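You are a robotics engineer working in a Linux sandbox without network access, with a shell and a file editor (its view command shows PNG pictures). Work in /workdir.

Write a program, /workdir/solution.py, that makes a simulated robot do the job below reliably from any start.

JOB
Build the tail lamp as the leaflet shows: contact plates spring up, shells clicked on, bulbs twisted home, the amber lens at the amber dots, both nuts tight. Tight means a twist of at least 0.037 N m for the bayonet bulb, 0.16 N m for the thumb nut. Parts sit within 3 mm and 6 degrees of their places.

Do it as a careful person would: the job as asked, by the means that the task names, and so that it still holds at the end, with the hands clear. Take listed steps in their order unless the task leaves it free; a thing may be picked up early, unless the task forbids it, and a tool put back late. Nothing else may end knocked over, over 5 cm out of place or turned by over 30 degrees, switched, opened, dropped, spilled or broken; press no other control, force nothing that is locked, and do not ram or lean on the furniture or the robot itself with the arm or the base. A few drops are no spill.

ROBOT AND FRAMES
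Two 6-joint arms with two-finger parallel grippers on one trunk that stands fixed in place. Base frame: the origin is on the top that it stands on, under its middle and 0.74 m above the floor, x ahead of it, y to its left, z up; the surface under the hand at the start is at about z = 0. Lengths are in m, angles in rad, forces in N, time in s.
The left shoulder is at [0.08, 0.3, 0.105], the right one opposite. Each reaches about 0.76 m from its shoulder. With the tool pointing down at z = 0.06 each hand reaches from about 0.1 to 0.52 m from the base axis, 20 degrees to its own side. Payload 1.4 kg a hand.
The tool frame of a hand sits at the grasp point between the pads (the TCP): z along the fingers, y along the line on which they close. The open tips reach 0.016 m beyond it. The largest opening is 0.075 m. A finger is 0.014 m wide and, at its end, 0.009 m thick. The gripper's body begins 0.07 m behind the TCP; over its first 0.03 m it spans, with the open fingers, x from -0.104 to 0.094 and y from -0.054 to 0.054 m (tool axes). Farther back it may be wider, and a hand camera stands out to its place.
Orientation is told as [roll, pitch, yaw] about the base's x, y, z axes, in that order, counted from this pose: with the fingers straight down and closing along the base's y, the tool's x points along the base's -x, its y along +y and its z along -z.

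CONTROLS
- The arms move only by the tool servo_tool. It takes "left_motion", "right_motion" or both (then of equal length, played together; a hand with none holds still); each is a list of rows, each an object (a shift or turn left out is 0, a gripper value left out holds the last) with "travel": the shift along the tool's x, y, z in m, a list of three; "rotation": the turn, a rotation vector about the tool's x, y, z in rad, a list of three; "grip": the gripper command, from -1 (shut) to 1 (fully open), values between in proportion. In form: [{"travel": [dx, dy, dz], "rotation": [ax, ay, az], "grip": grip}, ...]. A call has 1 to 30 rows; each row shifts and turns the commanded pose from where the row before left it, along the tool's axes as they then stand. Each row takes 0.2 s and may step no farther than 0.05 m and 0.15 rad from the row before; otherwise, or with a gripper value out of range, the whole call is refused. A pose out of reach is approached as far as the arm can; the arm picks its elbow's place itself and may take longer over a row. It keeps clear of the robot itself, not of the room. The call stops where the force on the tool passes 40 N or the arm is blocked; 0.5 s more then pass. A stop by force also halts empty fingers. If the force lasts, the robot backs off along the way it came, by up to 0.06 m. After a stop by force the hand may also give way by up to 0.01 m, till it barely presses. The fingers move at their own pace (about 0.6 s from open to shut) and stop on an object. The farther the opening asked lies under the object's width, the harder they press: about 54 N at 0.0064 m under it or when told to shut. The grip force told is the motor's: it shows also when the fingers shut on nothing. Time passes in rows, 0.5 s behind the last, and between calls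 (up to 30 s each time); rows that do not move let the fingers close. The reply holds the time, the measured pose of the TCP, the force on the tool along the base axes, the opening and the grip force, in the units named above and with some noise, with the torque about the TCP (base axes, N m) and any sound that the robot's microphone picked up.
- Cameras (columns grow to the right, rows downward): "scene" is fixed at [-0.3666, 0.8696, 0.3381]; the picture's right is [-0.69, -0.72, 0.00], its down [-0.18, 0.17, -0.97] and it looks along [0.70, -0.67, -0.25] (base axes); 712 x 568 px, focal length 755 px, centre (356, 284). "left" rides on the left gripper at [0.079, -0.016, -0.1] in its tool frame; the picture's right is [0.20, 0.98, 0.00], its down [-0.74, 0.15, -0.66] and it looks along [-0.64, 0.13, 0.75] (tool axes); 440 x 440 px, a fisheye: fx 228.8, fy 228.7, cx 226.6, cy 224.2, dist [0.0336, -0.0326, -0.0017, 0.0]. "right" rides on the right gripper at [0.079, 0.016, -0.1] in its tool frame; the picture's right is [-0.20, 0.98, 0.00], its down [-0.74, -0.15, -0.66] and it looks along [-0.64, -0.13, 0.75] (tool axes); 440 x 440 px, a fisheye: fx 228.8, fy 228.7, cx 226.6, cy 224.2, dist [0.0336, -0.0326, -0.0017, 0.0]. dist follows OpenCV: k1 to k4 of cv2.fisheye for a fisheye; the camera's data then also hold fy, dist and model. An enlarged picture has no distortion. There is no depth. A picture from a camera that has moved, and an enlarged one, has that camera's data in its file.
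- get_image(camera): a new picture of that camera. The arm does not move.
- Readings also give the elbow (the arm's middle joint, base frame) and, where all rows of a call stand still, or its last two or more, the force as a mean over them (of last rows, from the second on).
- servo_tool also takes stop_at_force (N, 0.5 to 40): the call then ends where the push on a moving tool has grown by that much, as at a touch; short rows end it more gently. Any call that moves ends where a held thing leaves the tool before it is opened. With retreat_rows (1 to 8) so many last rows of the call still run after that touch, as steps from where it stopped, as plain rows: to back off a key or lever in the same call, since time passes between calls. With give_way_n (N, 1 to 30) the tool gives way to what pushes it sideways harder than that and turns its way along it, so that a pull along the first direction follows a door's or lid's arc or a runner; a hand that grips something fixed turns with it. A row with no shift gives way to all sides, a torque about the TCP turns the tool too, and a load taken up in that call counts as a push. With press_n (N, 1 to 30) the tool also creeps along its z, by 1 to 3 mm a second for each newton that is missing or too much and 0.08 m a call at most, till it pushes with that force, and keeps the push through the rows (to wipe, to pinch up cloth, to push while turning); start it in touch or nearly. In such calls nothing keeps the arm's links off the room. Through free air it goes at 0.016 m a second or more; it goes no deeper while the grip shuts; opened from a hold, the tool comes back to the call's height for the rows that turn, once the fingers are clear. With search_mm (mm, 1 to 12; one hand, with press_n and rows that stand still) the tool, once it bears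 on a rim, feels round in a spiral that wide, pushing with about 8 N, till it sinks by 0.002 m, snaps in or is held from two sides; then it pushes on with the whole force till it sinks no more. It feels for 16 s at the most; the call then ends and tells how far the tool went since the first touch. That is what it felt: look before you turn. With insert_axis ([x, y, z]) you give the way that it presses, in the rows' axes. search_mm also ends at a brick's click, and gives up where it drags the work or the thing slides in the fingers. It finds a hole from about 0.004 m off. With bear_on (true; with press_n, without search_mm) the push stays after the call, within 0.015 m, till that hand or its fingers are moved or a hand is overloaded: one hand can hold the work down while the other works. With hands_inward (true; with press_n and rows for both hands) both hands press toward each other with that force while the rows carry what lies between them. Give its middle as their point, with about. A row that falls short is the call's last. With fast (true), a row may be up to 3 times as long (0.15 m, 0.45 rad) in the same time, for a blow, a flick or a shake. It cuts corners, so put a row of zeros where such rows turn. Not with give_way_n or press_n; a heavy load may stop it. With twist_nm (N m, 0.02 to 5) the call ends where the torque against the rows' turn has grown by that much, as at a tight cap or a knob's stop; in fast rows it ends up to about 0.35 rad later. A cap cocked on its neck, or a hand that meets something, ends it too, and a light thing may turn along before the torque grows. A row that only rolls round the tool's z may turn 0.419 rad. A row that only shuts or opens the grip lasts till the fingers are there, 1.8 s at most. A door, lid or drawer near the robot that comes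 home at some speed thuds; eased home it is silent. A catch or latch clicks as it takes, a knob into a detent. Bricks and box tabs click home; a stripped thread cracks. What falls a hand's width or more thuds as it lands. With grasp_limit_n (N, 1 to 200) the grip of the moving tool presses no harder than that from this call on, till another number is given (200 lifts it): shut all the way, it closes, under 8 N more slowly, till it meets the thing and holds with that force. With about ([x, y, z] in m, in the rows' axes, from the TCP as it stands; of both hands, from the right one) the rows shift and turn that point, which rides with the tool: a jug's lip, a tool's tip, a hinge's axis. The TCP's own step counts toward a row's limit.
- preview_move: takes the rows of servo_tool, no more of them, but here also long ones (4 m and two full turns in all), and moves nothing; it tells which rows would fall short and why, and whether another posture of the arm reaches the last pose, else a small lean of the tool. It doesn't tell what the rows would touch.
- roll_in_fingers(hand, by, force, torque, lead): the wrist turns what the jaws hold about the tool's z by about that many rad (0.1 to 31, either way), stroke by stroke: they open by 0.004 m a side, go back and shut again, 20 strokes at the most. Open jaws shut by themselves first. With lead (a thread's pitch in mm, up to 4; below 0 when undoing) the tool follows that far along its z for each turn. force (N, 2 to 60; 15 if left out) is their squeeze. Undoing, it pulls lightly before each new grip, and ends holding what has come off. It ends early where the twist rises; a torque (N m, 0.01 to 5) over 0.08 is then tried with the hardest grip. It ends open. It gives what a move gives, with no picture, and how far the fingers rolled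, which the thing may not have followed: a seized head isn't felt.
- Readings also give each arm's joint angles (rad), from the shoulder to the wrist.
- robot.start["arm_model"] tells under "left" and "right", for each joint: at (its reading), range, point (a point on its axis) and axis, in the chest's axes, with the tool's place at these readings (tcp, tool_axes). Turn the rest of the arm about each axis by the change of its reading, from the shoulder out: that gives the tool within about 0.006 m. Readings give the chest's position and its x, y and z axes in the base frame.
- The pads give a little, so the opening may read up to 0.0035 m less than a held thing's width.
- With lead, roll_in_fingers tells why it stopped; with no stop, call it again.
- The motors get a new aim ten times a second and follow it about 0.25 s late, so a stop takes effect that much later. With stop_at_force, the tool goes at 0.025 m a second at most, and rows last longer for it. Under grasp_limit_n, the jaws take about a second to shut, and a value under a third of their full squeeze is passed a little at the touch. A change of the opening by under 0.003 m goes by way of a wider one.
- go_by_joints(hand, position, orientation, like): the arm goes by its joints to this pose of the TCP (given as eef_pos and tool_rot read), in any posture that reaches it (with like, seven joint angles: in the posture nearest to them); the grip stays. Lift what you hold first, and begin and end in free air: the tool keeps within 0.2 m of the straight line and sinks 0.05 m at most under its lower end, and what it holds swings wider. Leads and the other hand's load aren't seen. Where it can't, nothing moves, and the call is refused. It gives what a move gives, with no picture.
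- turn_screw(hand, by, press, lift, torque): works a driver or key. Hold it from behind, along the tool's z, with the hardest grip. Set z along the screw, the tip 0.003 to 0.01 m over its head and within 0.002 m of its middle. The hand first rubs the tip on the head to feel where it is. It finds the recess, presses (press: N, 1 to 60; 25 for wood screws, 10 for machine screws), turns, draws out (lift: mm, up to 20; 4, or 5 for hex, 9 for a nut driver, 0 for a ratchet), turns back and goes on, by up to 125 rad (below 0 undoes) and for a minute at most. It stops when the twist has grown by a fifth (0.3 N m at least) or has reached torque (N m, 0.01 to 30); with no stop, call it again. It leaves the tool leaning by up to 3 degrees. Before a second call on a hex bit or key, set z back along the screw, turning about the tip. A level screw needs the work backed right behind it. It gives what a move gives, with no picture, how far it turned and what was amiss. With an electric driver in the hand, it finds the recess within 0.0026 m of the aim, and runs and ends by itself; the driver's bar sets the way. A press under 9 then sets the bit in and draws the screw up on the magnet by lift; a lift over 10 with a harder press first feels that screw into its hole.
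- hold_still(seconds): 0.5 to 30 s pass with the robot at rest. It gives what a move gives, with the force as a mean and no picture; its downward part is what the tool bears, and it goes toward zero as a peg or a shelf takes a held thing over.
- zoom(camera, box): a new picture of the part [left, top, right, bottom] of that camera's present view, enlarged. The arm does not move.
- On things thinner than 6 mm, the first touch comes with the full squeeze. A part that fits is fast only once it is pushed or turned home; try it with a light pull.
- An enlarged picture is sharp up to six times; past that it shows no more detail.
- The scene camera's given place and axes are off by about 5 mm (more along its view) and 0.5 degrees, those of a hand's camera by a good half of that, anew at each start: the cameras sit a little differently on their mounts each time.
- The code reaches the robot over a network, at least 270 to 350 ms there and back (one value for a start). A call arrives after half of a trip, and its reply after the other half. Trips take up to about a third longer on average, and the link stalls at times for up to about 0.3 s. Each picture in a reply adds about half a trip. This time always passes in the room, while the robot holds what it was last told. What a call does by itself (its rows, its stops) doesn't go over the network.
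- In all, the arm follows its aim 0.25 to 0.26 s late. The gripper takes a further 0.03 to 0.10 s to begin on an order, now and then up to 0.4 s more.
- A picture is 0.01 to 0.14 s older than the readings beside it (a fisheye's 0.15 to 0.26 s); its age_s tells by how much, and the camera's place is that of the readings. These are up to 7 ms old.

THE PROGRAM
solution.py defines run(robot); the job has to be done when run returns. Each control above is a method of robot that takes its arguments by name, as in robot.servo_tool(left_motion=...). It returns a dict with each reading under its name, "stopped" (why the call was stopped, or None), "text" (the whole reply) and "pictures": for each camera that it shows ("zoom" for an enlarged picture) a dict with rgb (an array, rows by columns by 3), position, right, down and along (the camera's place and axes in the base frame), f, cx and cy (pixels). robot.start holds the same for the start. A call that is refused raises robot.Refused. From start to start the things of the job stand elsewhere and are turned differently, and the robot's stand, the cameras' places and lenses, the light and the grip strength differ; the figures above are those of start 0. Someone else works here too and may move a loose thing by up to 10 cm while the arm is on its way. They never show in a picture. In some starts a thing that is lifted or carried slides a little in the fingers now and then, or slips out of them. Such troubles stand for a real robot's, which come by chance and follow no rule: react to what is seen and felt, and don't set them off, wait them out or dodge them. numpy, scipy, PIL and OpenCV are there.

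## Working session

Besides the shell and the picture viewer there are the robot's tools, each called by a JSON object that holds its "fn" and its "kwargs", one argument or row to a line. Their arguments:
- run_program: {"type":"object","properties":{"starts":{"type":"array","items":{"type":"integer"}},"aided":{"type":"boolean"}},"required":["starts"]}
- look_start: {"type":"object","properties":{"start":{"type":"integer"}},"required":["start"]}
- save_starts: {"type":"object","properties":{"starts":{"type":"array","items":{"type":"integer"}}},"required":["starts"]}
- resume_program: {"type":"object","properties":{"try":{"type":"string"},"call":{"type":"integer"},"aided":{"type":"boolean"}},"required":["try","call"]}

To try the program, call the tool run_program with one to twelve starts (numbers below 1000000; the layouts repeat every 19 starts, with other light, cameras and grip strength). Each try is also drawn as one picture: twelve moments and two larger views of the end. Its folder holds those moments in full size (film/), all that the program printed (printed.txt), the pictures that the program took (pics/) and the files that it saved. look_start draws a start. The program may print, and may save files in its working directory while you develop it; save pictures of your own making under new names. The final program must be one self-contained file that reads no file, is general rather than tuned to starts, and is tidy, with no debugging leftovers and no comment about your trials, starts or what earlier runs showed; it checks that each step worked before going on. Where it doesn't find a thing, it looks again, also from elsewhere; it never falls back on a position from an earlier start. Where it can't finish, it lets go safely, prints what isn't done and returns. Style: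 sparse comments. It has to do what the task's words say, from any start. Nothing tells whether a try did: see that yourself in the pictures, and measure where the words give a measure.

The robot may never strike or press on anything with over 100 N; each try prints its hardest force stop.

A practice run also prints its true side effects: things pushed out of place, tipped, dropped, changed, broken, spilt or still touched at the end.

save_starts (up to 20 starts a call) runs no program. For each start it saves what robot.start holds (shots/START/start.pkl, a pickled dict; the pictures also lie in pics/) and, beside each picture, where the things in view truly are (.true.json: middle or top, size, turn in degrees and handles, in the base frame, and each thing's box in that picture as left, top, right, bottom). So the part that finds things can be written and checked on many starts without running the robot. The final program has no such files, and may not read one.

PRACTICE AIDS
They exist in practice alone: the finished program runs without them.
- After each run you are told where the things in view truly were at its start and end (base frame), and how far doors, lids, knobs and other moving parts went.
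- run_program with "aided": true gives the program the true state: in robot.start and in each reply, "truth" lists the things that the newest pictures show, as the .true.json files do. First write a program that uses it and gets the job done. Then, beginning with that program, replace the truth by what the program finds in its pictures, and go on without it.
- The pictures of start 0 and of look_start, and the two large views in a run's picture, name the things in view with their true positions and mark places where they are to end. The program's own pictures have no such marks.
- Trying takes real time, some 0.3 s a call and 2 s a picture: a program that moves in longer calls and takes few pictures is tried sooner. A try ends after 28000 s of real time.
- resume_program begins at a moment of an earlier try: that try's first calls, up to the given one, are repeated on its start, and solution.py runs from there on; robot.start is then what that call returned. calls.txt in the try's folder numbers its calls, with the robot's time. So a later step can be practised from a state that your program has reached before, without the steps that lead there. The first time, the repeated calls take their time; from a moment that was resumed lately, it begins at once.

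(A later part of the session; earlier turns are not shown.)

```bash
cd /workdir && cat src/e_kin.py src/f_belief.py src/g_arm.py
```

```text
# ---------------------------------------------------------------- kinematics

class Linkage:
    """Closed-form kinematics. Joints: swing, shoulder, elbow, wrist pitch, wrist side, roll."""

    def __init__(self, model, chest):
        used = [i for i, (low, high) in enumerate(model["range"]) if high > low]
        points, axes = np.array(model["point"])[used] + chest, np.array(model["axis"])[used]
        tool = Pose(np.array(model["tool_axes"]).T, np.array(model["tcp"]) + chest)
        wrist = points[5] + axes[5] * ((points[4] - points[5]) @ axes[5])
        self.base = flat(points[0])
        self.shoulder = np.array([norm(flat(points[1]) - self.base), points[1][2]])
        self.lengths = norm(np.diff([*points[1:4], wrist], axis=0))
        self.wrist = tool.inv(wrist)
        zero = self.joints(tool.R, tool.p) - np.array(model["at"])[used]
        self.limits = np.array(model["range"])[used] + zero[:, None]
        self.limits[[0, 4, 5]] = np.outer(np.minimum(np.ptp(self.limits[[0, 4, 5]], axis=1) / 2, 2.5), [-1, 1])

    def joints(self, R, p):
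        """Joint angles for tool poses (arrays of them too); not a number where out of reach."""
        w = p + R @ self.wrist - self.base
        swing = np.arctan2(w[..., 1], w[..., 0])
        out = unit(flat(w))
        across, z = np.cross(EZ, out), R[..., 2]
        side = np.arcsin(np.clip((z * across).sum(-1), -1, 1))
        pitch = np.pi - np.arctan2((z * out).sum(-1), -z[..., 2])
        roll = np.arctan2((R[..., 0] * across).sum(-1), (R[..., 1] * across).sum(-1))
        upper, fore, hand = self.lengths
        r = norm(flat(w)) - hand * np.sin(pitch) - self.shoulder[0]
        h = w[..., 2] - hand * np.cos(pitch) - self.shoulder[1]
        cosine = (r * r + h * h - upper ** 2 - fore ** 2) / (2 * upper * fore)
        elbow = np.arccos(np.where(np.abs(cosine) < 1, cosine, np.nan))
        shoulder = np.arctan2(r, h) - np.arctan2(fore * np.sin(elbow), upper + fore * np.cos(elbow))
        return np.stack([swing, shoulder, elbow, pitch - shoulder - elbow, side, roll], -1)

    def chain(self, q):
        """Tool axes and place, and a point on and the axis of each joint."""
        q = np.asarray(q)[..., None]
        out = np.cos(q[..., 0, :]) * EX + np.sin(q[..., 0, :]) * EY
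        across = np.cross(EZ, out)
        points = [self.base + 0 * out, self.base + out * self.shoulder[0] + EZ * self.shoulder[1]]
        for i, length in enumerate(self.lengths):
            pitch = q[..., 1:i + 2, :].sum(-2)
            link = out * np.sin(pitch) + EZ * np.cos(pitch)
            points.append(points[-1] + length * link)
        side, roll = q[..., 4, :], q[..., 5, :]
        x, z = np.cross(across, link), link * np.cos(side) + across * np.sin(side)
        y = np.cross(z, x)
        R = np.stack([x * np.cos(roll) + y * np.sin(roll), y * np.cos(roll) - x * np.sin(roll), z], -1)
        axes = np.stack([EZ + 0 * out, across, across, across, -x, z], -2)
        return R, points[-1] - R @ self.wrist, np.stack(points + points[-1:], -2), axes

    def pose(self, q):
        return Pose(*self.chain(q)[:2])

    def jacobian(self, q):
        _, p, points, axes = self.chain(q)
        return np.vstack([np.cross(axes, p - points).T, axes.T])

    def margin(self, q):
        """How far (rad) the joints are from their ends and the elbow from straight."""
        room = np.minimum(q - self.limits[:, 0], self.limits[:, 1] - q).min(-1)
        return np.nan_to_num(np.minimum(room, (q[..., 2] - 0.3) / 2), nan=-9.0)


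# ---------------------------------------------------------------- calibration

class Calibration:
    """A Kalman filter over the lamp's place and each arm's errors, fed by what the hand cameras see."""
    ARM = dict(offset=[2.2 * DEG] * 6, gain=[0.004] * 6, sag=[0.5 * DEG] * 3, base=[1.5 * MM, 1.5 * MM, 0.7 * MM],
               mount=[3.5 * MM] * 3 + [0.3 * DEG] * 3, play=np.array([0.1, 0.1, 0.1, 0.2, 0.2, 0.25]) * DEG,
               drift=[0.15 * DEG] * 6, flex=[0.3 * MM] * 3 + [0.05 * DEG] * 3)

    def __init__(self, links, mounts):
        self.links, self.mounts = links, mounts
        sigma, self.slots = [0.05, 0.05, 0.3], {}
        for hand, (name, values) in itertools.product(HANDS, self.ARM.items()):
            self.slots[hand, name] = np.arange(len(values)) + len(sigma)
            sigma += list(values)
        self.sigma = np.array(sigma)
        self.x, self.P = np.zeros(len(sigma)), np.diag(self.sigma ** 2)

    def joint_errors(self, hand, q, x):
        part = {name: x[self.slots[hand, name]] for name in self.ARM}
        _, tip, points, _ = self.links[hand].chain(q)
        out = norm(flat(np.concatenate([points[..., 1:4, :], tip[..., None, :]], -2) - points[..., :1, :]))
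        levers = (out[..., 3:] - out[..., :3]) / [0.3, 0.3, 0.15] - [1, 0.8, 0.3]
        errors = part["offset"] + part["play"] + part["drift"] + part["gain"] * (q - [0, 0.3, 1.6, 1.1, 0, 0])
        errors[..., 1:4] += part["sag"] * levers
        return errors

    def tool(self, hand, q, x=None):
        """The true pose of a tool whose joints read q."""
        x = self.x if x is None else x
        pose = self.links[hand].pose(q + self.joint_errors(hand, q, x))
        return pose.shifted(x[self.slots[hand, "base"]]).moved(x[self.slots[hand, "flex"]])

    def joints(self, hand, R, p):
        """The joint readings that put a tool at true poses."""
        flex = self.x[self.slots[hand, "flex"]]
        true = self.links[hand].joints(rot(-flex[3:]) @ R, p - self.x[self.slots[hand, "base"]] - flex[:3])
        return true - self.joint_errors(hand, true - self.joint_errors(hand, true, self.x), self.x)

    def mount(self, hand, x=None):
        return self.mounts[hand].moved((self.x if x is None else x)[self.slots[hand, "mount"]])

    def camera(self, hand, q, x=None):
        return self.tool(hand, q, x) @ self.mount(hand, x)

    def lamp(self, x=None):
        x = self.x if x is None else x
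        return Pose(rot(EZ * x[2]), flat(x[:3]))

    def forget(self, hand, travel):
        """Lets the errors that depend on posture and load fade as the joints travel."""
        for name, keep in (("play", np.exp(-travel / (2 * DEG))), ("drift", np.exp(-travel.max() / (40 * DEG))),
                           ("flex", np.exp(-travel.max() / (5 * DEG)))):
            i = self.slots[hand, name]
            keep = np.minimum(np.broadcast_to(keep, len(i)), 0.97)
            self.x[i] *= keep
            self.P[i] *= keep[:, None]
            self.P[:, i] *= keep
            self.P[i, i] += (1 - keep ** 2) * self.sigma[i] ** 2

    def slopes(self, hand, q, thing):
        """How a thing's pose, a function of the state, would seem to move in the hand's camera."""
        camera, pose = self.camera(hand, q), thing(self.x)
        H = np.zeros((6, len(self.x)))
        for i in np.concatenate([range(3)] + [self.slots[hand, name] for name in self.ARM]):
            x = self.x + 1e-6 * (np.arange(len(self.x)) == i)
            H[:, i] = (camera @ self.camera(hand, q, x).inv @ thing(x)).minus(pose) * 1e6
        return H

    def doubt(self, H):
        return H @ self.P @ H.T + np.linalg.inv(spread(0.15 * MM, 0.05 * DEG))

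    def absorb(self, H, change, info):
        """Takes in a fit that moved by change from its prior doubt(H) on the information info."""
        prior = np.linalg.inv(self.doubt(H))
        gain = self.P @ H.T @ prior
        self.x += gain @ change
        self.P -= gain @ (self.doubt(H) - np.linalg.inv(prior + info)) @ gain.T


# ---------------------------------------------------------------- one arm

class Failed(Exception):
    """A step that did not work out."""


# How far each joint trails its command, and a dying shake in units of that.
FRICTION = np.radians([0.3, 0.5, -0.6, 1.1, 0.7, 1.2])
SHAKE = (1.1, 1.1, 1, 1, 0.9, 0.7, 0.4)


def hull(opening):
    """Points on the fingers, the gripper's body and its camera, in the tool frame."""
    finger = [(7, 0, 16), (-7, 0, 16), (7, 9, 16), (-7, 9, 16), (7, 9, 2), (-15, 5, 2), (7, 10, -14), (-27, 4, -14),
              (7, 14, -30), (-39, 4, -30), (-15, 10, -30), (7, 26, -50), (-55, 4, -45), (-25, 16, -48),
              (7, 40, -62), (-90, 4, -62), (-45, 24, -62)]
    side = np.vstack([np.array(finger) * MM + EY * opening / 2,
                      block((-100, 0, -100), (9, 54, -70)), block((60, 0, -130), (100, 22, -102))])
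    return np.vstack([side, side * [1, -1, 1]])


def between(a, b, count):
    step = b.minus(a)
    return [a.moved(step * (i + 1) / count) for i in range(count)]


def read_pose(reply, hand):
    return Pose(Rotation.from_euler("xyz", reply[hand + "_tool_rot"]).as_matrix() @ TOOL_DOWN, reply[hand + "_eef_pos"])


class Arm:
    """Moves and looks in true coordinates. read and aim are the tool's pose as the motors tell it and are told it."""

    def __init__(self, cell, hand, start):
        self.cell, self.hand, self.belief = cell, hand, cell.belief
        self.link = self.belief.links[hand]
        self.read = self.aim = read_pose(start, hand)
        self.q = self.link.joints(self.read.R, self.read.p)
        self.lens = View(start["pictures"][hand])
        self.held = self.grasp = None
        self.update(start)

    def update(self, reply):
        if self.hand + "_eef_pos" in reply:
            self.opening, self.force = reply[self.hand + "_grip_width"], np.array(reply[self.hand + "_wrist_force"])
            self.is_at(read_pose(reply, self.hand))

    def is_at(self, read):
        q = self.link.joints(read.R, read.p)
        if np.isfinite(q).all():
            if np.abs(q - self.q).max() > 0.1 * DEG:
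                self.belief.forget(self.hand, np.abs(q - self.q))
            self.read, self.q = read, q

    @property
    def tool(self):
        return self.belief.tool(self.hand, self.q)

    def joints(self, R, p):
        return self.belief.joints(self.hand, R, p)

    def as_read(self, pose):
        q = self.joints(pose.R, pose.p)
        if not np.isfinite(q).all():
            raise Failed("a pose is out of reach")
        return self.link.pose(q)

    def body(self):
        """Points on the gripper and on what it holds, in the tool frame."""
        load = [self.grasp(solid) for solid in self.held.model.solids()] if self.held else []
        return np.vstack([hull(self.opening)] + [points[::3] for points in load])

    # Moving

    def play(self, aims, grip=None, **options):
        """Commands a series of poses as read; returns the last reply."""
        rows = []
        for a, b in zip([self.aim] + aims, aims):
            step = a.inv @ b
            count = int(max(norm(step.p) / 0.049, norm(unrot(step.R)) / 0.148)) + 1
            parts = [a] + between(a, b, count)
            steps = [c.inv @ d for c, d in zip(parts, parts[1:])]
            rows += [{"travel": s.p.tolist(), "rotation": unrot(s.R).tolist()} for s in steps]
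        if grip is not None:
            rows[0]["grip"] = float(np.clip(2 * grip / OPENING - 1, -1, 1))
        for i in range(0, len(rows), 30):
            reply = self.cell.call("servo_tool", **{self.hand + "_motion": rows[i:i + 30]}, **options)
            if reply["stopped"] or "out of reach" in reply["text"] or "press_n" in options:
                self.aim = self.read
                return reply
        self.aim = aims[-1]
        return reply

    def grip(self, opening, **options):
        self.play([self.aim], opening, **options)

    def line(self, goal, step=0.02, shake=(), **options):
        """Straight to a pose, keeping the command's lead on the tool. A shake keeps the joints from sticking."""
        change = self.as_read(goal).minus(self.read)
        count = int(max(norm(change[:3]) / step, norm(change[3:]) / (4 * step))) + 1
        aims = between(self.aim, self.aim.moved(change), count)
        if len(shake):
            sizes = np.r_[[shake[0]] * (count - 1), shake]
            sizes[::2] *= -1
            aims += aims[-1:] * (len(shake) - 1)
            shaken = [self.link.joints(aim.R, aim.p) + size * FRICTION for aim, size in zip(aims, sizes)]
            aims = [self.link.pose(q) if self.link.margin(q) > 0 else aim for q, aim in zip(shaken, aims)] + aims[-1:]
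        return self.play(aims, **options)

    def settle(self, goal, within=0.7 * MM, tries=3):
        for _ in range(tries):
            error = goal.minus(self.tool)
            if norm(error[:2]) < within and abs(error[2]) < 1.5 * within and norm(error[3:]) < within / 0.06:
                break
            if self.line(goal, shake=SHAKE)["stopped"]:
                raise Failed("the hand was stopped")

    def raised(self, pose, height, body):
        """Joints that hold the body above a height over this pose, leaning outward as far as the wrist needs."""
        across = np.cross(EZ, unit(flat(pose.p - self.link.base)))
        R = rot(-across * np.arange(0, 75, 1.5)[:, None] * DEG) @ pose.R
        lowest = (R[:, 2] @ body.T).min(1) + pose.p[2]
        q = self.joints(R, pose.p + EZ * np.maximum(height - lowest, 0)[:, None])
        margin = self.link.margin(q)
        return q[np.argmax(np.minimum(margin, 2 * DEG))]

    def route(self, goal, height, body):
        def climb(pose):
            lowest = pose(body)[:, 2].min()
            return [self.raised(pose, h, body) for h in np.r_[np.arange(lowest, height, 0.012), height]]
        up, down = climb(self.tool), climb(goal)
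        count = int(np.abs(down[-1] - up[-1]).max() / (3 * DEG)) + 2
        over = [self.raised(self.belief.tool(self.hand, q), height, body) for q in np.linspace(up[-1], down[-1], count)]
        return np.array(up + over + down[::-1])

    def travel(self, goal, grip=None):
        """Up, over and down to a pose, at the least height that clears everything."""
        body, room = self.body(), self.cell.room(self.held)
        routes = []
        for height in (0.075, 0.1, 0.13, 0.17, 0.22):
            path = self.route(goal, height, body)
            if np.isfinite(path).all():
                gaps = room.gaps(np.array([self.belief.tool(self.hand, q)(body) for q in path])).min(1)
                routes.append((min(gaps.min() - min(gaps[0], gaps[-1], 0.015), -2 * MM), -height, path))
                if routes[-1][0] >= -2 * MM:
                    break
        if not routes:
            raise Failed("no way to a pose")
        self.follow(max(routes, key=lambda r: r[:2])[2], grip)

    def follow(self, path, grip=None):
        poses = [self.link.pose(q) for q in path]
        steps = np.array([b.minus(a) for a, b in zip(poses, poses[1:])])
        pace = 0.03 if self.held else 0.04
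        rows = np.r_[0, np.cumsum(np.maximum(norm(steps[:, :3]) / pace, norm(steps[:, 3:]) / 0.135) + 1e-6)]
        count = int(rows[-1]) + 3
        marks = np.cumsum(np.minimum(np.minimum(np.arange(count), np.arange(count)[::-1]) + 1, 2))
        at = marks / marks[-1] * rows[-1]
        aims = [self.link.pose(q) for q in np.column_stack([np.interp(at, rows, joint) for joint in path.T])]
        if self.play(aims, grip)["stopped"]:
            raise Failed("the hand was stopped on its way")
        self.aim = self.aim.moved(0.3 * self.read.minus(self.aim))

    # Looking

    def view(self, picture):
        view = View(picture)
        self.is_at(view.told @ self.belief.mounts[self.hand].inv)
        view.q, view.hand, view.opening = self.q, self.hand, self.opening
        view.pose = self.belief.camera(self.hand, self.q)
        return view

    def look(self):
        return self.view(self.cell.call("get_image", camera=self.hand)["pictures"][self.hand])

    def zoom(self, points, margin=8 * MM):
        self.lens.pose = self.belief.camera(self.hand, self.q)
        u = self.lens.pixels(points)
        half = max(np.ptp(u, axis=0).max() / 2 + margin * self.lens.scale(points.mean(0)), self.lens.size[0] / 12)
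        half = min(half, self.lens.size.min() / 2)
        middle = np.clip((u.min(0) + u.max(0)) / 2, half, self.lens.size - half)
        box = np.round(np.r_[middle - half, middle + half]).astype(int).tolist()
        return self.view(self.cell.call("zoom", camera=self.hand, box=box)["pictures"]["zoom"])

    def unblocked(self, view, but=None):
        """A view from where the camera is now believed to be, without the gripper and the things other than but."""
        tool = self.belief.tool(self.hand, view.q)
        view.pose = tool @ self.belief.mount(self.hand)
        solids = [tool(solid) for solid in Fingers(view.opening).solids()]
        for thing in self.cell.things:
            pose = tool @ self.grasp if thing is self.held else thing.pose
            if thing is not but and (but is None or norm(pose.p - view.pose.p) < norm(but.pose.p - view.pose.p) - 0.02):
                solids += [pose(solid) for solid in thing.model.solids()]
        return view.behind(solids)

    def calibrate(self, view, model, thing, least):
        """Fits a thing whose pose follows from the filter's state, and lets the filter learn from it."""
        H = self.belief.slopes(self.hand, view.q, thing)
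        pose, doubt = thing(self.belief.x), self.belief.doubt(H)
        across = min(3.5 * np.sqrt(np.diag(doubt)[:3].max()), 0.04)
        fit = locate(view, model, pose, np.linalg.inv(doubt), max(across, 4 * MM), 0)
        good = fit.share > 0.55 and fit.count > least
        if good:
            self.belief.absorb(H, fit.pose.minus(pose), fit.info)
        return good

    def sight_lamp(self, view=None):
        return self.calibrate(self.unblocked(view or self.look()), LAMP, self.belief.lamp, 50)

    def sight_fingers(self, view):
        view.pose = self.belief.camera(self.hand, view.q)
        return self.calibrate(view, Fingers(view.opening), lambda x: self.belief.tool(self.hand, view.q, x), 70)
```

```bash
cd /workdir && cat src/h_plan.py src/i_cell.py src/k_job.py; echo ------; cat mk.sh dev/rec.py dev/xlib.py dev/x4.py dev/x5.py dev/dv.py
```

```text
# ---------------------------------------------------------------- planning

class Room:
    """Distances to all that stands on the table, from a map of heights."""
    CELL, LEVEL, CORNER, SHAPE = 3 * MM, 5 * MM, np.array([-0.15, -0.96]), (640, 320)

    def __init__(self, heights):
        layers, blocked, above = [], None, np.float32(1)
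        for level in np.arange(0, 0.15, self.LEVEL):
            free = np.uint8(heights <= level + MM)
            if blocked is None or (free != blocked).any():
                blocked, distance = free, cv2.distanceTransform(free, cv2.DIST_L2, 5) * self.CELL
            above = np.minimum(distance, above + self.LEVEL)
            layers.append(above)
        self.field = np.array(layers) - self.CELL / 2

    @classmethod
    def cells(cls, points):
        return (points[..., :2] - cls.CORNER) / cls.CELL

    @classmethod
    def add(cls, heights, corners):
        mask = np.zeros(cls.SHAPE, np.uint8)
        cv2.fillConvexPoly(mask, cv2.convexHull(np.int32(np.round(cls.cells(corners) * 8))), 1, shift=3)
        np.maximum(heights, corners[:, 2].max(), out=heights, where=mask > 0)

    def gaps(self, points):
        i = np.clip(np.nan_to_num(np.round(self.cells(points))), 0, np.array(self.SHAPE[::-1]) - 1).astype(int)
        k = np.clip(np.nan_to_num(points[..., 2]) / self.LEVEL, 0, len(self.field) - 1).astype(int)
        return self.field[k, i[..., 1], i[..., 0]]


def spun(pose, count):
    return [pose @ Pose(rot(EZ * 2 * np.pi * i / count)) for i in range(count)]


def strain(arm, room, tools, opening, lift):
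    """The cost of tool poses that are reached from lift above: infinite where out of reach or in something's way."""
    R, p = np.array([t.R for t in tools]), np.array([t.p for t in tools])
    low, high = arm.joints(R, p), arm.joints(R, p + EZ * lift)
    margin = np.minimum(arm.link.margin(low), arm.link.margin(high))
    corners = hull(opening)
    points = corners @ R.transpose(0, 2, 1) + p[:, None]
    tips = corners[:, 2] > 0
    gap = np.minimum(room.gaps(points) - 2 * MM * ~tips, np.where(tips, 1, points[..., 2] - 3 * MM)).min(1)
    fine = (margin > 2 * DEG) & (gap > 1 * MM) & (points[:, tips, 2].min(1) > 0)
    cost = 3 * np.exp(-np.maximum(margin, 0) / (4 * DEG)) + 4 * np.exp(-gap / (4 * MM)) + 0.05 * np.nan_to_num(low[:, 5]) ** 2
    return np.where(fine, cost, np.inf)


# grasp.pose is the very tool pose in the part's frame; goal is the part's pose when it is let go.
Move = namedtuple("Move", "cost arm grasp goal opening")


def picks(arm, room, pose, grasp):
    """The cheapest way to take a part that lies at pose with one of a grasp's spins: cost, grasp and opening."""
    tools = [spin @ grasp.pose for spin in spun(pose, grasp.spins)]
    options = []
    for slack, extra in ((24 * MM, 0), (12 * MM, 0.7)):
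        opening = min(grasp.width + slack, OPENING)
        costs = strain(arm, room, tools, opening, 0.02) + extra
        best = np.argmin(costs)
        options.append((costs[best] + grasp.cost, grasp._replace(pose=pose.inv @ tools[best]), opening))
    return min(options, key=lambda option: option[0])


def best_move(arm, room, thing, goals, lift, grasps=None):
    moves = [Move(np.inf, arm, None, None, 0)]
    for grasp in grasps or thing.kind.grasps:
        cost, grasp, opening = picks(arm, room, thing.pose, grasp)
        if cost < min(move.cost for move in moves):
            costs = strain(arm, room, [goal @ grasp.pose for goal in goals], min(grasp.width + 10 * MM, OPENING), lift)
            moves.append(Move(cost + costs.min(), arm, grasp, goals[np.argmin(costs)], opening))
    return min(moves, key=lambda move: move.cost)


# ---------------------------------------------------------------- the robot and its table

def in_axes(R, info):
    B = np.kron(np.eye(2), R)
    return B @ info @ B.T


class Cell:
    def __init__(self, robot):
        start = robot.start
        links = {hand: Linkage(start["arm_model"][hand], np.array(start["chest position"])) for hand in HANDS}
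        mounts = {hand: read_pose(start, hand).inv @ View(start["pictures"][hand]).told for hand in HANDS}
        self.robot, self.belief, self.things, self.sounds = robot, Calibration(links, mounts), [], ""
        self.arms = [Arm(self, hand, start) for hand in HANDS]
        self.fixtures = np.zeros(Room.SHAPE, np.float32)
        for centre, radius in [(np.zeros(3), 0.075)] + [(link.base, 0.06) for link in links.values()]:
            Room.add(self.fixtures, centre + spokes(16) * radius + EZ)

    def call(self, name, **arguments):
        reply = getattr(self.robot, name)(**arguments)
        for arm in self.arms:
            arm.update(reply)
        return reply

    def room(self, without=None):
        heights, lamp = self.fixtures.copy(), self.belief.lamp()
        solids = [lamp(block((-52, -165, 0), (52, 165, 16)))] + [lamp(block((-3, y - 3, 0), (3, y + 3, 37))) for y in STUDS]
        for thing in self.things:
            if thing is not without:
                solids += [thing.points]
        for corners in solids:
            Room.add(heights, corners)
        return Room(heights)

    def seat(self, kind, y):
        return self.belief.lamp() @ Pose(p=np.array([0, y, kind.rest]) * MM)

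    def viewpoint(self, arm, target, distance):
        """A pose from which the hand's camera has a clear view of a point."""
        room, out = self.room(arm.held), unit(flat(target - arm.link.base))
        tools, costs = [], []
        for turn, lean in itertools.product(range(-90, 91, 30), range(0, 61, 10)):
            R = rot(EZ * np.arctan2(out[1], out[0])) @ rot(-EY * lean * DEG) @ rot(EZ * turn * DEG) @ TOOL_DOWN
            for ahead in (0.0, 0.4):
                tools.append(Pose(R, target - R @ unit([0.15 - ahead, 0, 1]) * distance))
                costs.append((lean / 30) ** 2 + (turn / 90) ** 2 + ahead + 100 * max(0.07 - tools[-1].p[2], 0))
        costs = costs + strain(arm, room, tools, OPENING, 0)
        return tools[np.argmin(costs)] if np.isfinite(costs.min()) else None

    def park(self, arm):
        side = np.sign(arm.link.base[1])
        arm.travel(self.belief.tool(arm.hand, np.radians([70 * side, -10, 100, 70, 0, 0])), OPENING)


# ---------------------------------------------------------------- handling parts

def sight_thing(arm, thing, across):
    """Looks closely at a thing that lies where it is believed, give or take across, and corrects its pose."""
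    view = arm.unblocked(arm.zoom(thing.points, across + 4 * MM), thing)
    doubt = arm.belief.doubt(arm.belief.slopes(arm.hand, view.q, lambda x: thing.pose))
    doubt += np.diag([across, across, 1 * MM, 0.5 * DEG, 0.5 * DEG, 1 * DEG if isinstance(thing.model, Round) else 8 * DEG]) ** 2
    fit = locate(view, thing.model, thing.pose, np.linalg.inv(doubt), across, 2 * np.sqrt(doubt[2, 2]))
    if fit.share > 0.45:
        thing.pose = fit.pose
    return fit.share > 0.45


def sight_held(arm, across=4 * MM):
    """Measures how the held thing sits in the fingers."""
    thing = arm.held
    thing.pose = arm.tool @ arm.grasp
    view = arm.zoom(thing.points, across + 4 * MM)
    view, tool = arm.unblocked(view, thing), arm.belief.tool(arm.hand, view.q)
    prior = in_axes(tool.R, spread([across, 1 * MM, across], [2 * DEG, 5 * DEG, 2 * DEG]))
    fit = locate(view, thing.model, tool @ arm.grasp, prior, across, across)
    if fit.share > 0.4:
        arm.grasp, thing.pose = tool.inv @ fit.pose, fit.pose
    return fit.share > 0.4


def above(arm, tool, height):
    """The pose over a tool pose at which the hand and its load are at a height."""
    return arm.belief.tool(arm.hand, arm.raised(tool, height, arm.body()))


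def take(thing, move):
    arm = move.arm
    arm.travel(above(arm, thing.pose @ move.grasp.pose, thing.points[:, 2].max() + 0.02), move.opening)
    if not sight_thing(arm, thing, 12 * MM):
        raise Failed(f"the {thing.kind.name} is not where it was")
    tool = thing.pose @ move.grasp.pose
    arm.line(tool.shifted(EZ * 8 * MM))
    sight_thing(arm, thing, 3 * MM)
    tool = thing.pose @ move.grasp.pose
    arm.line(tool.shifted(EZ * 2 * MM), 4 * MM)
    arm.settle(tool, 1.2 * MM, 3)
    arm.grip(0, grasp_limit_n=thing.kind.squeeze)
    arm.held, arm.grasp = thing, move.grasp.pose.inv
    arm.line(arm.tool.shifted(EZ * 0.02), 8 * MM)
    if not sight_held(arm):
        raise Failed(f"the {thing.kind.name} is not in the hand")


def align(arm, seat, height):
    """The tool pose that holds the part upright over its seat, turned as it is now."""
    now = arm.tool @ arm.grasp
    R = seat.R if arm.held.kind is FRAME and seat.R[:, 1] @ now.R[:, 1] > 0 else turn_onto(now.z, seat.z) @ now.R
    if arm.held.kind is FRAME and seat.R[:, 1] @ now.R[:, 1] < 0:
        R = seat.R @ rot(EZ * np.pi)
    return Pose(R, seat.p + EZ * height) @ arm.grasp.inv


------
#!/bin/sh
cd /workdir; cat src/[a-y]_*.py dev/rec.py "$@" > solution.py; python3 -m py_compile solution.py
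# ---- development recorder
import pickle, time, os
from PIL import Image
np.set_printoptions(linewidth=200,suppress=True,precision=1)
LOG=open('log.txt','w');N=[0];SC=np.array([MM]*3+[DEG]*3)
def P(*a): print(N[0],*a,file=LOG,flush=True)
_call=Cell.call
def _c(self,name,**k):
    r=_call(self,name,**k);N[0]+=1
    if name not in('get_image','zoom'):
        h=k.get('hand') or ('left' if 'left_motion' in k else 'right');a=self.arms[HANDS.index(h)]
        extra=[l for l in r['text'].split('\n') if l and not l.startswith(('left_','right_','t:','chest','left joint','right joint'))]
        opt={x:y for x,y in k.items() if not x.endswith('motion') and x!='hand'}
        if name!='preview_move': P(' ',name[:5],h[0],len(k.get(h+'_motion',[])),'t%.0f'%r['t'],a.tool.p*1000,'F',np.round(a.force).astype(int),'w%.1f'%(a.opening*1000),opt or '',r['stopped'] or '',extra or '')
    return r
Cell.call=_c
def _draw(v,model,pose,text):
    k=440/v.size.max();im=cv2.resize((255*(v.rgb/255)**.7*(1-.3*v.hidden[...,None])).astype('uint8'),None,fx=k,fy=k)
    for u in in_picture(v,model,pose)[1]: cv2.circle(im,tuple(np.round(((u+.5)*k-.5)*16).astype(int).tolist()),8,(255,0,255),-1,cv2.LINE_AA,4)
    cv2.putText(im,text,(3,14),0,.45,(255,255,0),1,cv2.LINE_AA);return im
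_locate=locate
def locate(view,model,pose,prior,across,deep,mean=None):
    f=_locate(view,model,pose,prior,across,deep,mean);name={id(SHELL):'shell',id(LENS):'lens',id(BULB):'bulb',id(NUT):'nut'}.get(id(model),type(model).__name__)
    P('   fit',name,'%.2f'%f.share,f.count,f.pose.p*1000,'d',f.pose.minus(pose)/SC)
    os.makedirs('fit',exist_ok=True);Image.fromarray(_draw(view,model,f.pose,'%d %s %.2f'%(N[0],name,f.share))).save('fit/%03d_%s.jpg'%(N[0],name),quality=88)
    pickle.dump((view.pose.R,view.pose.p,f.pose.R,f.pose.p,pose.R,pose.p,np.packbits(view.hidden),prior,across,deep),open('fit/%03d_%s.pkl'%(N[0],name),'wb'))
    return f
KINDS={'bulb contact plate':CONTACT,'socket shell':SOCKET,'bayonet bulb':LIGHT,'amber lens':AMBER,'red lens':RED,'white lens':WHITE,'bezel':FRAME,'thumb nut':THUMB}
def checkpoint(cell,name):
    b=cell.belief;T=lambda p:p and (p.R,p.p)
    d=dict(n=N[0],x=b.x,P=b.P,start=cell.start0,things=[(t.kind.name,T(t.pose),t.seat) for t in cell.things],fix=cell.fixtures,
           arms=[(T(a.aim),T(a.read),a.q,a.opening,a.held and cell.things.index(a.held),T(a.grasp)) for a in cell.arms])
    pickle.dump(d,open('ck_%s.pkl'%name,'wb'));P('== checkpoint',name)
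def restore(robot,path):
    d=pickle.load(open('/workdir/runs/'+path,'rb'));now=robot.start
    class R: start=d['start']
    cell=Cell(R);cell.robot=robot;cell.start0=d['start'];cell.belief.x,cell.belief.P=d['x'],d['P'];N[0]=d['n'];cell.fixtures=d['fix'];K={k.name:k for k in KINDS.values()}
    for n,p,s in d['things']: cell.things.append(Thing(K[n],Pose(*p)));cell.things[-1].seat=s
    for a,(aim,read,q,o,h,g) in zip(cell.arms,d['arms']):
        a.aim,a.read,a.q,a.opening=Pose(*aim),Pose(*read),q,o;a.held=None if h is None else cell.things[h];a.grasp=g and Pose(*g)
    return cell
def from_truth(robot):
    import json,glob
    cell=Cell(robot);cell.start0={k:v for k,v in robot.start.items()};st=int(os.environ.get('ST',START))%19;seen=[]
    for f in glob.glob(f'/workdir/shots/{st}/pics/*.true.json'):
        for t in json.load(open(f))['things']:
            c=np.array(t['centre'])
            if any(n==t['name'] and norm(c-x)<.01 for n,x in seen): continue
            seen.append((t['name'],c))
            if t['name']=='tail lamp back': cell.belief.x[:2]=c[:2]
            if t['name'] in KINDS:
                k=KINDS[t['name']];yaw=t['yaw']+(90 if k is FRAME else 0);th=Thing(k,Pose(rot(EZ*yaw*DEG),[c[0],c[1],max(t['foot_top_z'][0],0)]));th.tilt=t['tilt'];cell.things.append(th)
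    cell.belief.P[:3,:3]=np.diag([.005,.005,.01])**2
    return cell
def off(arm,y,tag):
    d=(arm.tool@arm.grasp);s=arm.cell.seat(arm.held.kind,y);P('>>',tag,'off',(d.p-s.p)*1000,'tilt',d.z[:2]/DEG,'grasp',arm.grasp.p*1000)
def look(arm,y,tag): arm.sight_lamp();sight_held(arm,2*MM);off(arm,y,tag)
def over(cell,thing,y,grasps=None):
    kind=thing.kind;room=cell.room(thing);rise=(kind.entry-kind.rest)*MM
    move=min((best_move(a,room,thing,spun(cell.seat(kind,y),2 if kind is FRAME else 24),rise+.005,grasps) for a in cell.arms),key=lambda m:m.cost);arm=move.arm
    P('move',kind.name,move.cost,arm.hand,move.opening,np.arccos(-move.grasp.pose.z[2])/DEG)
    for a in cell.arms:
        if a is not arm and abs(a.q[0])<1: cell.park(a)
    take(thing,move)
    arm.travel(above(arm,move.goal@arm.grasp.inv,kind.entry*MM+.010))
    look(arm,y,'first');arm.line(align(arm,cell.seat(kind,y),rise+.003),shake=SHAKE)
    look(arm,y,'second');arm.settle(align(arm,cell.seat(kind,y),rise+.003),.6*MM);off(arm,y,'settled')
    checkpoint(cell,'over_%s_%d'%(kind.name.split()[-1],y))
    return arm
def lower(arm,y,h,**k):
    r=arm.line(align(arm,arm.cell.seat(arm.held.kind,y),h*MM),2*MM,shake=(.8,.6,.3),**k);off(arm,y,'down');return r
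def press(arm,n,rows=8,**k):
    return arm.play([arm.aim]*rows,press_n=n,insert_axis=(-arm.tool.R[2]).tolist(),**k)
def release(arm,y):
    thing=arm.held;thing.pose=arm.tool@arm.grasp;thing.seat=y;arm.grip(min(arm.opening+.012,OPENING));arm.held=None
    arm.line(above(arm,arm.tool,thing.points[:,2].max()+.02),.01);arm.sight_lamp();sight_thing(arm,thing,4*MM)
    P('>> left at',(thing.pose.p-arm.cell.seat(thing.kind,y).p)*1000,thing.pose.z[:2]/DEG)
def loose(cell,kind): return sorted([t for t in cell.things if t.kind is kind and t.seat is None],key=lambda t:abs(t.pose.p[1]-cell.belief.x[1]))
START=12
def run(robot):
    cell=restore(robot,'010_start12/ck_plate66.pkl')
    arm=over(cell,loose(cell,CONTACT)[0],-66);lower(arm,-66,-1.5);look(arm,-66,'in');release(arm,-66);checkpoint(cell,'plates')
    for y,F in ((0,10),(66,20)):
        arm=over(cell,loose(cell,SOCKET)[0],y);lower(arm,y,8);lower(arm,y,0);look(arm,y,'in')
        for f in (F,30): press(arm,f);look(arm,y,'pressed')
        release(arm,y);checkpoint(cell,'shell%d'%y)
START=12
def spin(arm,a,**k):
    n=int(abs(a)/.14)+1;r=arm.play([arm.aim@Pose(rot(EZ*a*(i+1)/n)) for i in range(n)],**k);P('   torque',np.array(r[arm.hand+'_ft_torque'])*1000,'roll',arm.q[5]/DEG);return r
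def run(robot):
    cell=restore(robot,'012_start12/ck_shell0.pkl');y=0
    arm=over(cell,loose(cell,LIGHT)[0],y,LIGHT.grasps[:1]);lower(arm,y,10);lower(arm,y,3);look(arm,y,'in')
    press(arm,3);look(arm,y,'pressed');checkpoint(cell,'bulb_in')
    for i in range(4):
        r=spin(arm,.4,press_n=3,twist_nm=.06);look(arm,y,'spun')
        if r['stopped']: break
    checkpoint(cell,'bulb_spun')
    r=cell.call('roll_in_fingers',hand=arm.hand,by=2.,force=15,torque=.06);arm.aim=arm.read;look(arm,y,'rolled')
    release(arm,y);checkpoint(cell,'bulb0')
import sys,pickle,glob,json
from PIL import Image
for _f in sorted(glob.glob('/workdir/src/[a-y]_*.py')): exec(compile(open(_f).read(),_f,'exec'))
np.set_printoptions(linewidth=200,suppress=True,precision=2)
def rpy(r): return Rotation.from_euler('xyz',r).as_matrix()@TOOL_DOWN
_M={}
def load(run,name):
    if run not in _M: _M[run]=pickle.load(open(f'/workdir/runs/{run}/meta.pkl','rb'))
    m=_M[run][name];v=View(dict(m,rgb=np.array(Image.open(f'/workdir/runs/{run}/{name}.png').convert('RGB'))));v.st=m['st'];return v
def draw(v,items,k=1.5,gamma=.7,crop=None):
    im=cv2.resize((255*(v.rgb/255)**gamma).astype('uint8'),None,fx=k,fy=k,interpolation=cv2.INTER_CUBIC)
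    for it in items:
        U=in_picture(v,*it)[1] if isinstance(it,tuple) else it
        for u in U:
            if np.abs(u).max()<3000: cv2.circle(im,tuple(np.round(((u+.5)*k-.5)*16).astype(int).tolist()),10,(255,0,255),-1,cv2.LINE_AA,4)
    return im
def label(im,t): cv2.putText(im,str(t),(3,14),0,.45,(255,255,0),1,cv2.LINE_AA);return im
def tile(ims,cols,out='/tmp/a.png'):
    h=max(i.shape[0] for i in ims);w=max(i.shape[1] for i in ims);W=np.zeros((h*((len(ims)+cols-1)//cols),w*cols,3),'uint8')
    for j,i in enumerate(ims): W[j//cols*h:j//cols*h+i.shape[0],j%cols*w:j%cols*w+i.shape[1]]=i
    Image.fromarray(W).save(out)
def calib(make,g,obs,free,sig=1.0,iters=(6,5,4,3,3,2,2),report=True):
    """obs: list of [views,pose,prior,mean]; refines model parameters g[free] by scoring edge offsets."""
    g0=dict(g);g=dict(g)
    for L in iters:
        H=np.eye(len(free))/sig**2;b=np.array([(g0[a]-g[a]) for a in free])/sig**2
        for o in obs:
            views,pose,prior,mean=o[:4];mk=lambda g:make(g,*o[4:]);m=mk(g)
            f=fit_edges(views,m,pose,prior,L,mean);o[1]=pose=f.pose;A=np.zeros((6+len(free),)*2);c=np.zeros(6+len(free));A[:6,:6]=prior;c[:6]=-prior@pose.minus(mean)
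            for v in views:
                P,u,n,ch=in_picture(v,m,pose)
                if len(u)<5: continue
                off,s=find_edges(v,m,u,n,ch,L)
                sl=np.column_stack([((v.pixels(P+e*1e-5)-u)*n).sum(1) for e in np.eye(3)])*1e5;J=[sl,np.cross(P-pose.p,sl)]
                for a in free:
                    u2=in_picture(v,mk(dict(g,**{a:g[a]+1e-3})),pose)[1]
                    d=u2[np.argmin(norm(u[:,None]-u2[None]),1)]-u;d[norm(d)>.05]=0
                    J.append((d*n).sum(1)[:,None]*1e3)
                J=np.hstack(J);w=(s>0)/(1+(off/(L/3))**2)**2/1.0
                A+=J.T@(J*w[:,None]);c+=J.T@(w*off)
            S=A[6:,:6]@np.linalg.inv(A[:6,:6]);H+=A[6:,6:]-S@A[:6,6:];b+=c[6:]-S@c[:6];o.append if 0 else None
            o_share=f.share
        for a,x in zip(free,np.linalg.solve(H,b)): g[a]+=x
    if report: print({a:round(float(g[a]),2) for a in g})
    return g
MODELS=dict(shell=SHELL,lens=LENS,bulb=BULB,nut=NUT,Plate=PLATE,Bezel=BEZEL,Lamp=LAMP)
def pic(run,n):
    calls=[int(l.split()[0]) for l in open(f'/workdir/runs/{run}/calls.txt') if l.split()[-1] in('zoom','get_image')]
    fs=[x for x in sorted(glob.glob(f'/workdir/runs/{run}/pics/*.png'),key=lambda x:int(x.split('/')[-1].split('_')[0]))];f=fs[calls.index(n)-len(calls)]
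    return View(dict(json.load(open(f[:-4]+'.json')),rgb=np.array(Image.open(f).convert('RGB'))))
def case(path):
    run=path.split('/')[-3];n,name=path.split('/')[-1][:-4].split('_');d=pickle.load(open(path,'rb'));v=pic(run,int(n));v.pose=Pose(d[0],d[1])
    v.hidden=np.unpackbits(d[6])[:v.hidden.size].reshape(v.hidden.shape);v.n=int(n)
    return v,MODELS.get(name),Pose(d[2],d[3]),Pose(d[4],d[5]),d[7],d[8],d[9]
SC=np.array([MM]*3+[DEG]*3)
```

```bash
cd /workdir && cat runs/013_start12/log.txt | cut -c1-220 | tail -60; ls runs/013_start12 | head -30; cat runs/013_start12/printed.txt | tail; cat shots/12/pics/000_scene.true.json | head -c 2500
```

```text
147   servo r 8 t228 [ 218.7 -298.6   29.8] F [ 4 -1  1] w43.2   
148   servo r 1 t231 [ 218.4 -297.6   29.5] F [-2  0  0] w17.3 {'grasp_limit_n': 20}  
149   servo r 3 t233 [ 219.8 -297.8   48. ] F [ 1 -1 -3] w17.3   
150    fit bulb 0.72 83 [ 220.1 -299.1   15.2] d [ 0.8 -1.3  0.8 -1.8 -1.4 -0. ]
151   servo r 12 t237 [ 358.9 -204.    85.2] F [-1 -1  2] w17.3   
152    fit Lamp 0.88 298 [ 356.6 -204.4   -0. ] d [-0.4  0.4 -0.  -0.   0.   0.2]
153    fit bulb 0.77 89 [ 359.8 -204.    54. ] d [-0.8 -0.   1.8 -0.1 -1.5 -0. ]
153 >> first off [ 2.8  0.9 22. ] tilt [-2.2 -0.1] grasp [-0.6 -0.4 31.5]
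154   servo r 8 t242 [ 360.5 -205.8   83.1] F [0 0 1] w17.3   
155    fit Lamp 0.88 298 [ 356.2 -205.4    0.4] d [-0.8 -0.5  0.4 -0.1  0.1 -0.1]
156    fit bulb 0.82 94 [ 359.6 -205.2   51.8] d [-0.1 -0.1  0.2 -0.1 -0.1 -0. ]
156 >> second off [ 2.6 -0.4 19.8] tilt [-0.2  0.4] grasp [-0.5 -0.4 31.3]
157   servo r 8 t246 [ 356.7 -205.9   81.9] F [6 3 1] w17.3   
158   servo r 8 t248 [ 359.8 -204.1   85.9] F [1 0 0] w17.3   
159   servo r 8 t251 [ 357.2 -203.9   84.3] F [-1  0 -1] w17.3   
159 >> settled off [-1.5  0.8 21.1] tilt [0.2 0. ] grasp [-0.5 -0.4 31.3]
159 == checkpoint over_bulb_0
160   servo r 9 t254 [ 357.5 -204.8   76.9] F [-4 -1  6] w17.3   
160 >> down off [-1.  -0.  13.6] tilt [-0. -0.] grasp [-0.5 -0.4 31.3]
161   servo r 9 t256 [ 358.  -205.8   66.6] F [-5 -2  4] w17.3   ['heard: pop']
161 >> down off [-0.7 -1.1  3.4] tilt [0.3 0. ] grasp [-0.5 -0.4 31.3]
162    fit Lamp 0.91 304 [ 357.7 -205.1   -0.3] d [ 0.7 -0.3 -0.3 -0.  -0.1 -0.1]
163    fit bulb 0.53 61 [ 355.6 -205.4   36.9] d [ 0.  -0.   0.6 -0.6  1.9  0. ]
163 >> in off [-1.4 -0.5  4.9] tilt [2.3 0.6] grasp [-0.4 -0.5 30.7]
164   servo r 8 t261 [ 357.3 -205.5   67. ] F [-1  0  4] w17.3 {'press_n': 3, 'insert_axis': [-0.07070997711618263, -0.021578191984604683, 0.9972634961568102]}  
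165    fit Lamp 0.91 302 [ 357.  -204.8   -0. ] d [-0.  0. -0. -0.  0.  0.]
166    fit bulb 0.53 60 [ 355.5 -205.4   37.1] d [-0.1  0.   0.2 -0.1  0.   0. ]
166 >> pressed off [-1.6 -0.5  5.1] tilt [2.3 0.7] grasp [-0.3 -0.4 30.4]
166 == checkpoint bulb_in
167   servo r 3 t264 [ 357.7 -205.5   66.8] F [2 0 4] w17.3 {'press_n': 3, 'twist_nm': 0.06}  ['heard: snap']
167    torque [160. -60. 130.] roll 19.124370843725835
168    fit Lamp 0.94 308 [ 357.2 -205.     0.1] d [ 0.1 -0.1  0.1 -0.1  0.  -0.2]
169    fit bulb 0.50 56 [ 355.2 -205.4   37.1] d [-0.4  0.3  0.5  0.5 -0.  -0. ]
169 >> spun off [-1.9 -0.5  5.1] tilt [3.2 0.8] grasp [ 0.2 -0.2 30. ]
170   servo r 3 t268 [ 357.2 -205.1   66.9] F [4 0 5] w17.5 {'press_n': 3, 'twist_nm': 0.06}  
170    torque [ 260. -200.  150.] roll 38.87676426066054
171    fit Lamp 0.94 285 [ 357.1 -204.4    0.3] d [-0.1  0.5  0.3 -0.   0.1 -0.1]
172    fit bulb 0.52 59 [ 354.2 -205.3   36.1] d [-0.7  0.1 -1.   1.3  2.9 -0.1]
172 >> spun off [-3.1 -0.4  4.1] tilt [ 6.7 -0.3] grasp [ 0.7 -0.4 31. ]
173   servo r 3 t272 [ 357.1 -204.5   67.1] F [ 4 -1  6] w17.5 {'press_n': 3, 'twist_nm': 0.06}  
173    torque [ 180. -180.  180.] roll 59.91174675473052
174    fit Lamp 0.95 236 [ 357.3 -205.2   -0.5] d [ 0.  -0.3 -0.5  0.1  0.2 -0.4]
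175    fit bulb 0.48 55 [ 354.6 -204.6   36.6] d [ 0.9 -0.5 -0.5  1.4 -0.  -0.2]
175 >> spun off [-2.6  0.4  4.6] tilt [ 6.6 -2.7] grasp [-0.3 -0.  31.4]
176   servo r 3 t275 [ 356.7 -204.2   67.4] F [3 1 4] w17.5 {'press_n': 3, 'twist_nm': 0.06}  
176    torque [  90. -170.  240.] roll 81.84828423638902
177    fit Lamp 0.99 152 [ 357.5 -205.9   -0.6] d [ 0.3 -1.  -0.6 -0.1 -0.  -0.1]
178    fit bulb 0.48 55 [ 354.6 -204.5   36.9] d [ 0.5 -0.3 -0.1 -0.4 -0.7  0. ]
178 >> spun off [-2.6  0.5  4.9] tilt [ 5.3 -2.7] grasp [-0.7  0.3 31.5]
178 == checkpoint bulb_spun
179   roll_ r 0 t293 [ 357.6 -201.8   67.7] F [0 0 1] w18.1 {'by': 2.0, 'force': 15, 'torque': 0.06} the grip shut on nothing ['heard: pop', 'fingers rolled: 0.0', 'strokes: 0', 'stopped: the grip shut on nothing']
180    fit Lamp 0.94 145 [ 356.1 -204.9   -0.2] d [-1.1  0.1 -0.2  0.1  0.2  0.1]
181    fit bulb 0.47 56 [ 358.1 -204.    37.2] d [ 0.4  0.   0.1  3.8 -1.2 -0.3]
181 >> rolled off [0.8 1.1 5.2] tilt [ 1.8 -6.7] grasp [-0.6  0.8 31.3]
182   servo r 1 t296 [ 358.2 -201.8   67.8] F [-6  0 -1] w30.3   
183   servo r 5 t298 [ 358.6 -201.2  108.8] F [ 1  1 -4] w30.3   
184    fit Lamp 0.96 198 [ 356.5 -204.1   -0.1] d [-0.7  0.9 -0.1  0.1  0.1  0.3]
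185    fit bulb 0.54 85 [ 356.1 -203.4   35.7] d [-2.   0.6 -1.5 -0.2 -0.   0. ]
185 >> left at [-1.2  1.6  3.7] [ 1.8 -6.6]
185 == checkpoint bulb0
calls.txt
ck_bulb0.pkl
ck_bulb_in.pkl
ck_bulb_spun.pkl
ck_over_bulb_0.pkl
film
film.png
fit
log.txt
pics
printed.txt
solution.py
{"time_s": 0.0, "things": [{"name": "bulb contact plate", "centre": [0.31, 0.156, 0.007], "size": [0.027, 0.028, 0.014], "yaw": -74.0, "tilt": 0, "foot_top_z": [0.0, 0.014], "box": [230, 419, 246, 433]}, {"name": "bulb contact plate", "centre": [0.204, 0.115, 0.007], "size": [0.027, 0.028, 0.014], "yaw": -71.0, "tilt": 0, "foot_top_z": [0.0, 0.014], "box": [288, 445, 305, 459]}, {"name": "bulb contact plate", "centre": [0.247, -0.059, 0.007], "size": [0.027, 0.028, 0.014], "yaw": 132.0, "tilt": 0, "foot_top_z": [0.0, 0.014], "box": [355, 382, 371, 395]}, {"name": "amber lens", "centre": [0.478, -0.062, 0.031], "size": [0.052, 0.052, 0.061], "yaw": 63.0, "tilt": 0, "foot_top_z": [0.0, 0.061], "box": [273, 298, 300, 334]}, {"name": "red lens", "centre": [0.491, 0.249, 0.031], "size": [0.052, 0.052, 0.061], "yaw": 111.0, "tilt": 0, "foot_top_z": [0.0, 0.061], "box": [119, 366, 151, 405]}, {"name": "white lens", "centre": [0.459, 0.03, 0.031], "size": [0.052, 0.052, 0.061], "yaw": -15.0, "tilt": 0, "foot_top_z": [0.0, 0.061], "box": [238, 323, 266, 360]}, {"name": "bezel", "centre": [0.493, -0.535, 0.017], "size": [0.276, 0.058, 0.005], "yaw": -90.0, "tilt": 0, "foot_top_z": [0.014, 0.019], "box": [399, 211, 485, 260]}, {"name": "socket shell", "centre": [0.372, 0.262, 0.017], "size": [0.038, 0.038, 0.033], "yaw": 43.0, "tilt": 0, "foot_top_z": [0.0, 0.033], "box": [149, 418, 174, 446]}, {"name": "bayonet bulb", "centre": [0.224, -0.294, 0.019], "size": [0.019, 0.019, 0.037], "yaw": -67.0, "tilt": 0, "foot_top_z":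 [0.0, 0.037], "box": [462, 324, 472, 342]}, {"name": "socket shell", "centre": [0.372, 0.146, 0.017], "size": [0.038, 0.038, 0.033], "yaw": 67.0, "tilt": 0, "foot_top_z": [0.0, 0.033], "box": [216, 386, 235, 412]}, {"name": "bayonet bulb", "centre": [0.236, -0.445, 0.024], "size": [0.019, 0.019, 0.037], "yaw": 94.0, "tilt": 0, "foot_top_z": [0.005, 0.042]}, {"name": "socket shell", "centre": [0.378, 0.035, 0.017], "size": [0.038, 0.038, 0.033], "yaw": 118.0, "tilt": 0, "foot_top_z": [0.0, 0.033], "box": [264, 357, 286, 382]}, {"name": "bayonet bulb", "centre": [0.076, -0.471, 0.019], "size": [0.019, 0.019, 0.037], "yaw": 151.0, "tilt": 0, "foot_top_z": [0.0, 0.037], "box": [584, 324, 596, 342]}, {"name": "thumb nut", "centre": [0.404, -0.409, 0.008], "size": [0.024, 0.024, 0.015], "yaw": -3.0, "tilt": 0, "foot_top_z": [0.0, 0.015], "box": [436, 267, 447, 278]}, {"name": "thumb nut", "centre": [0.313, -0.481, 0.008], "size": [0.024, 0.024, 0.015], "ya
```

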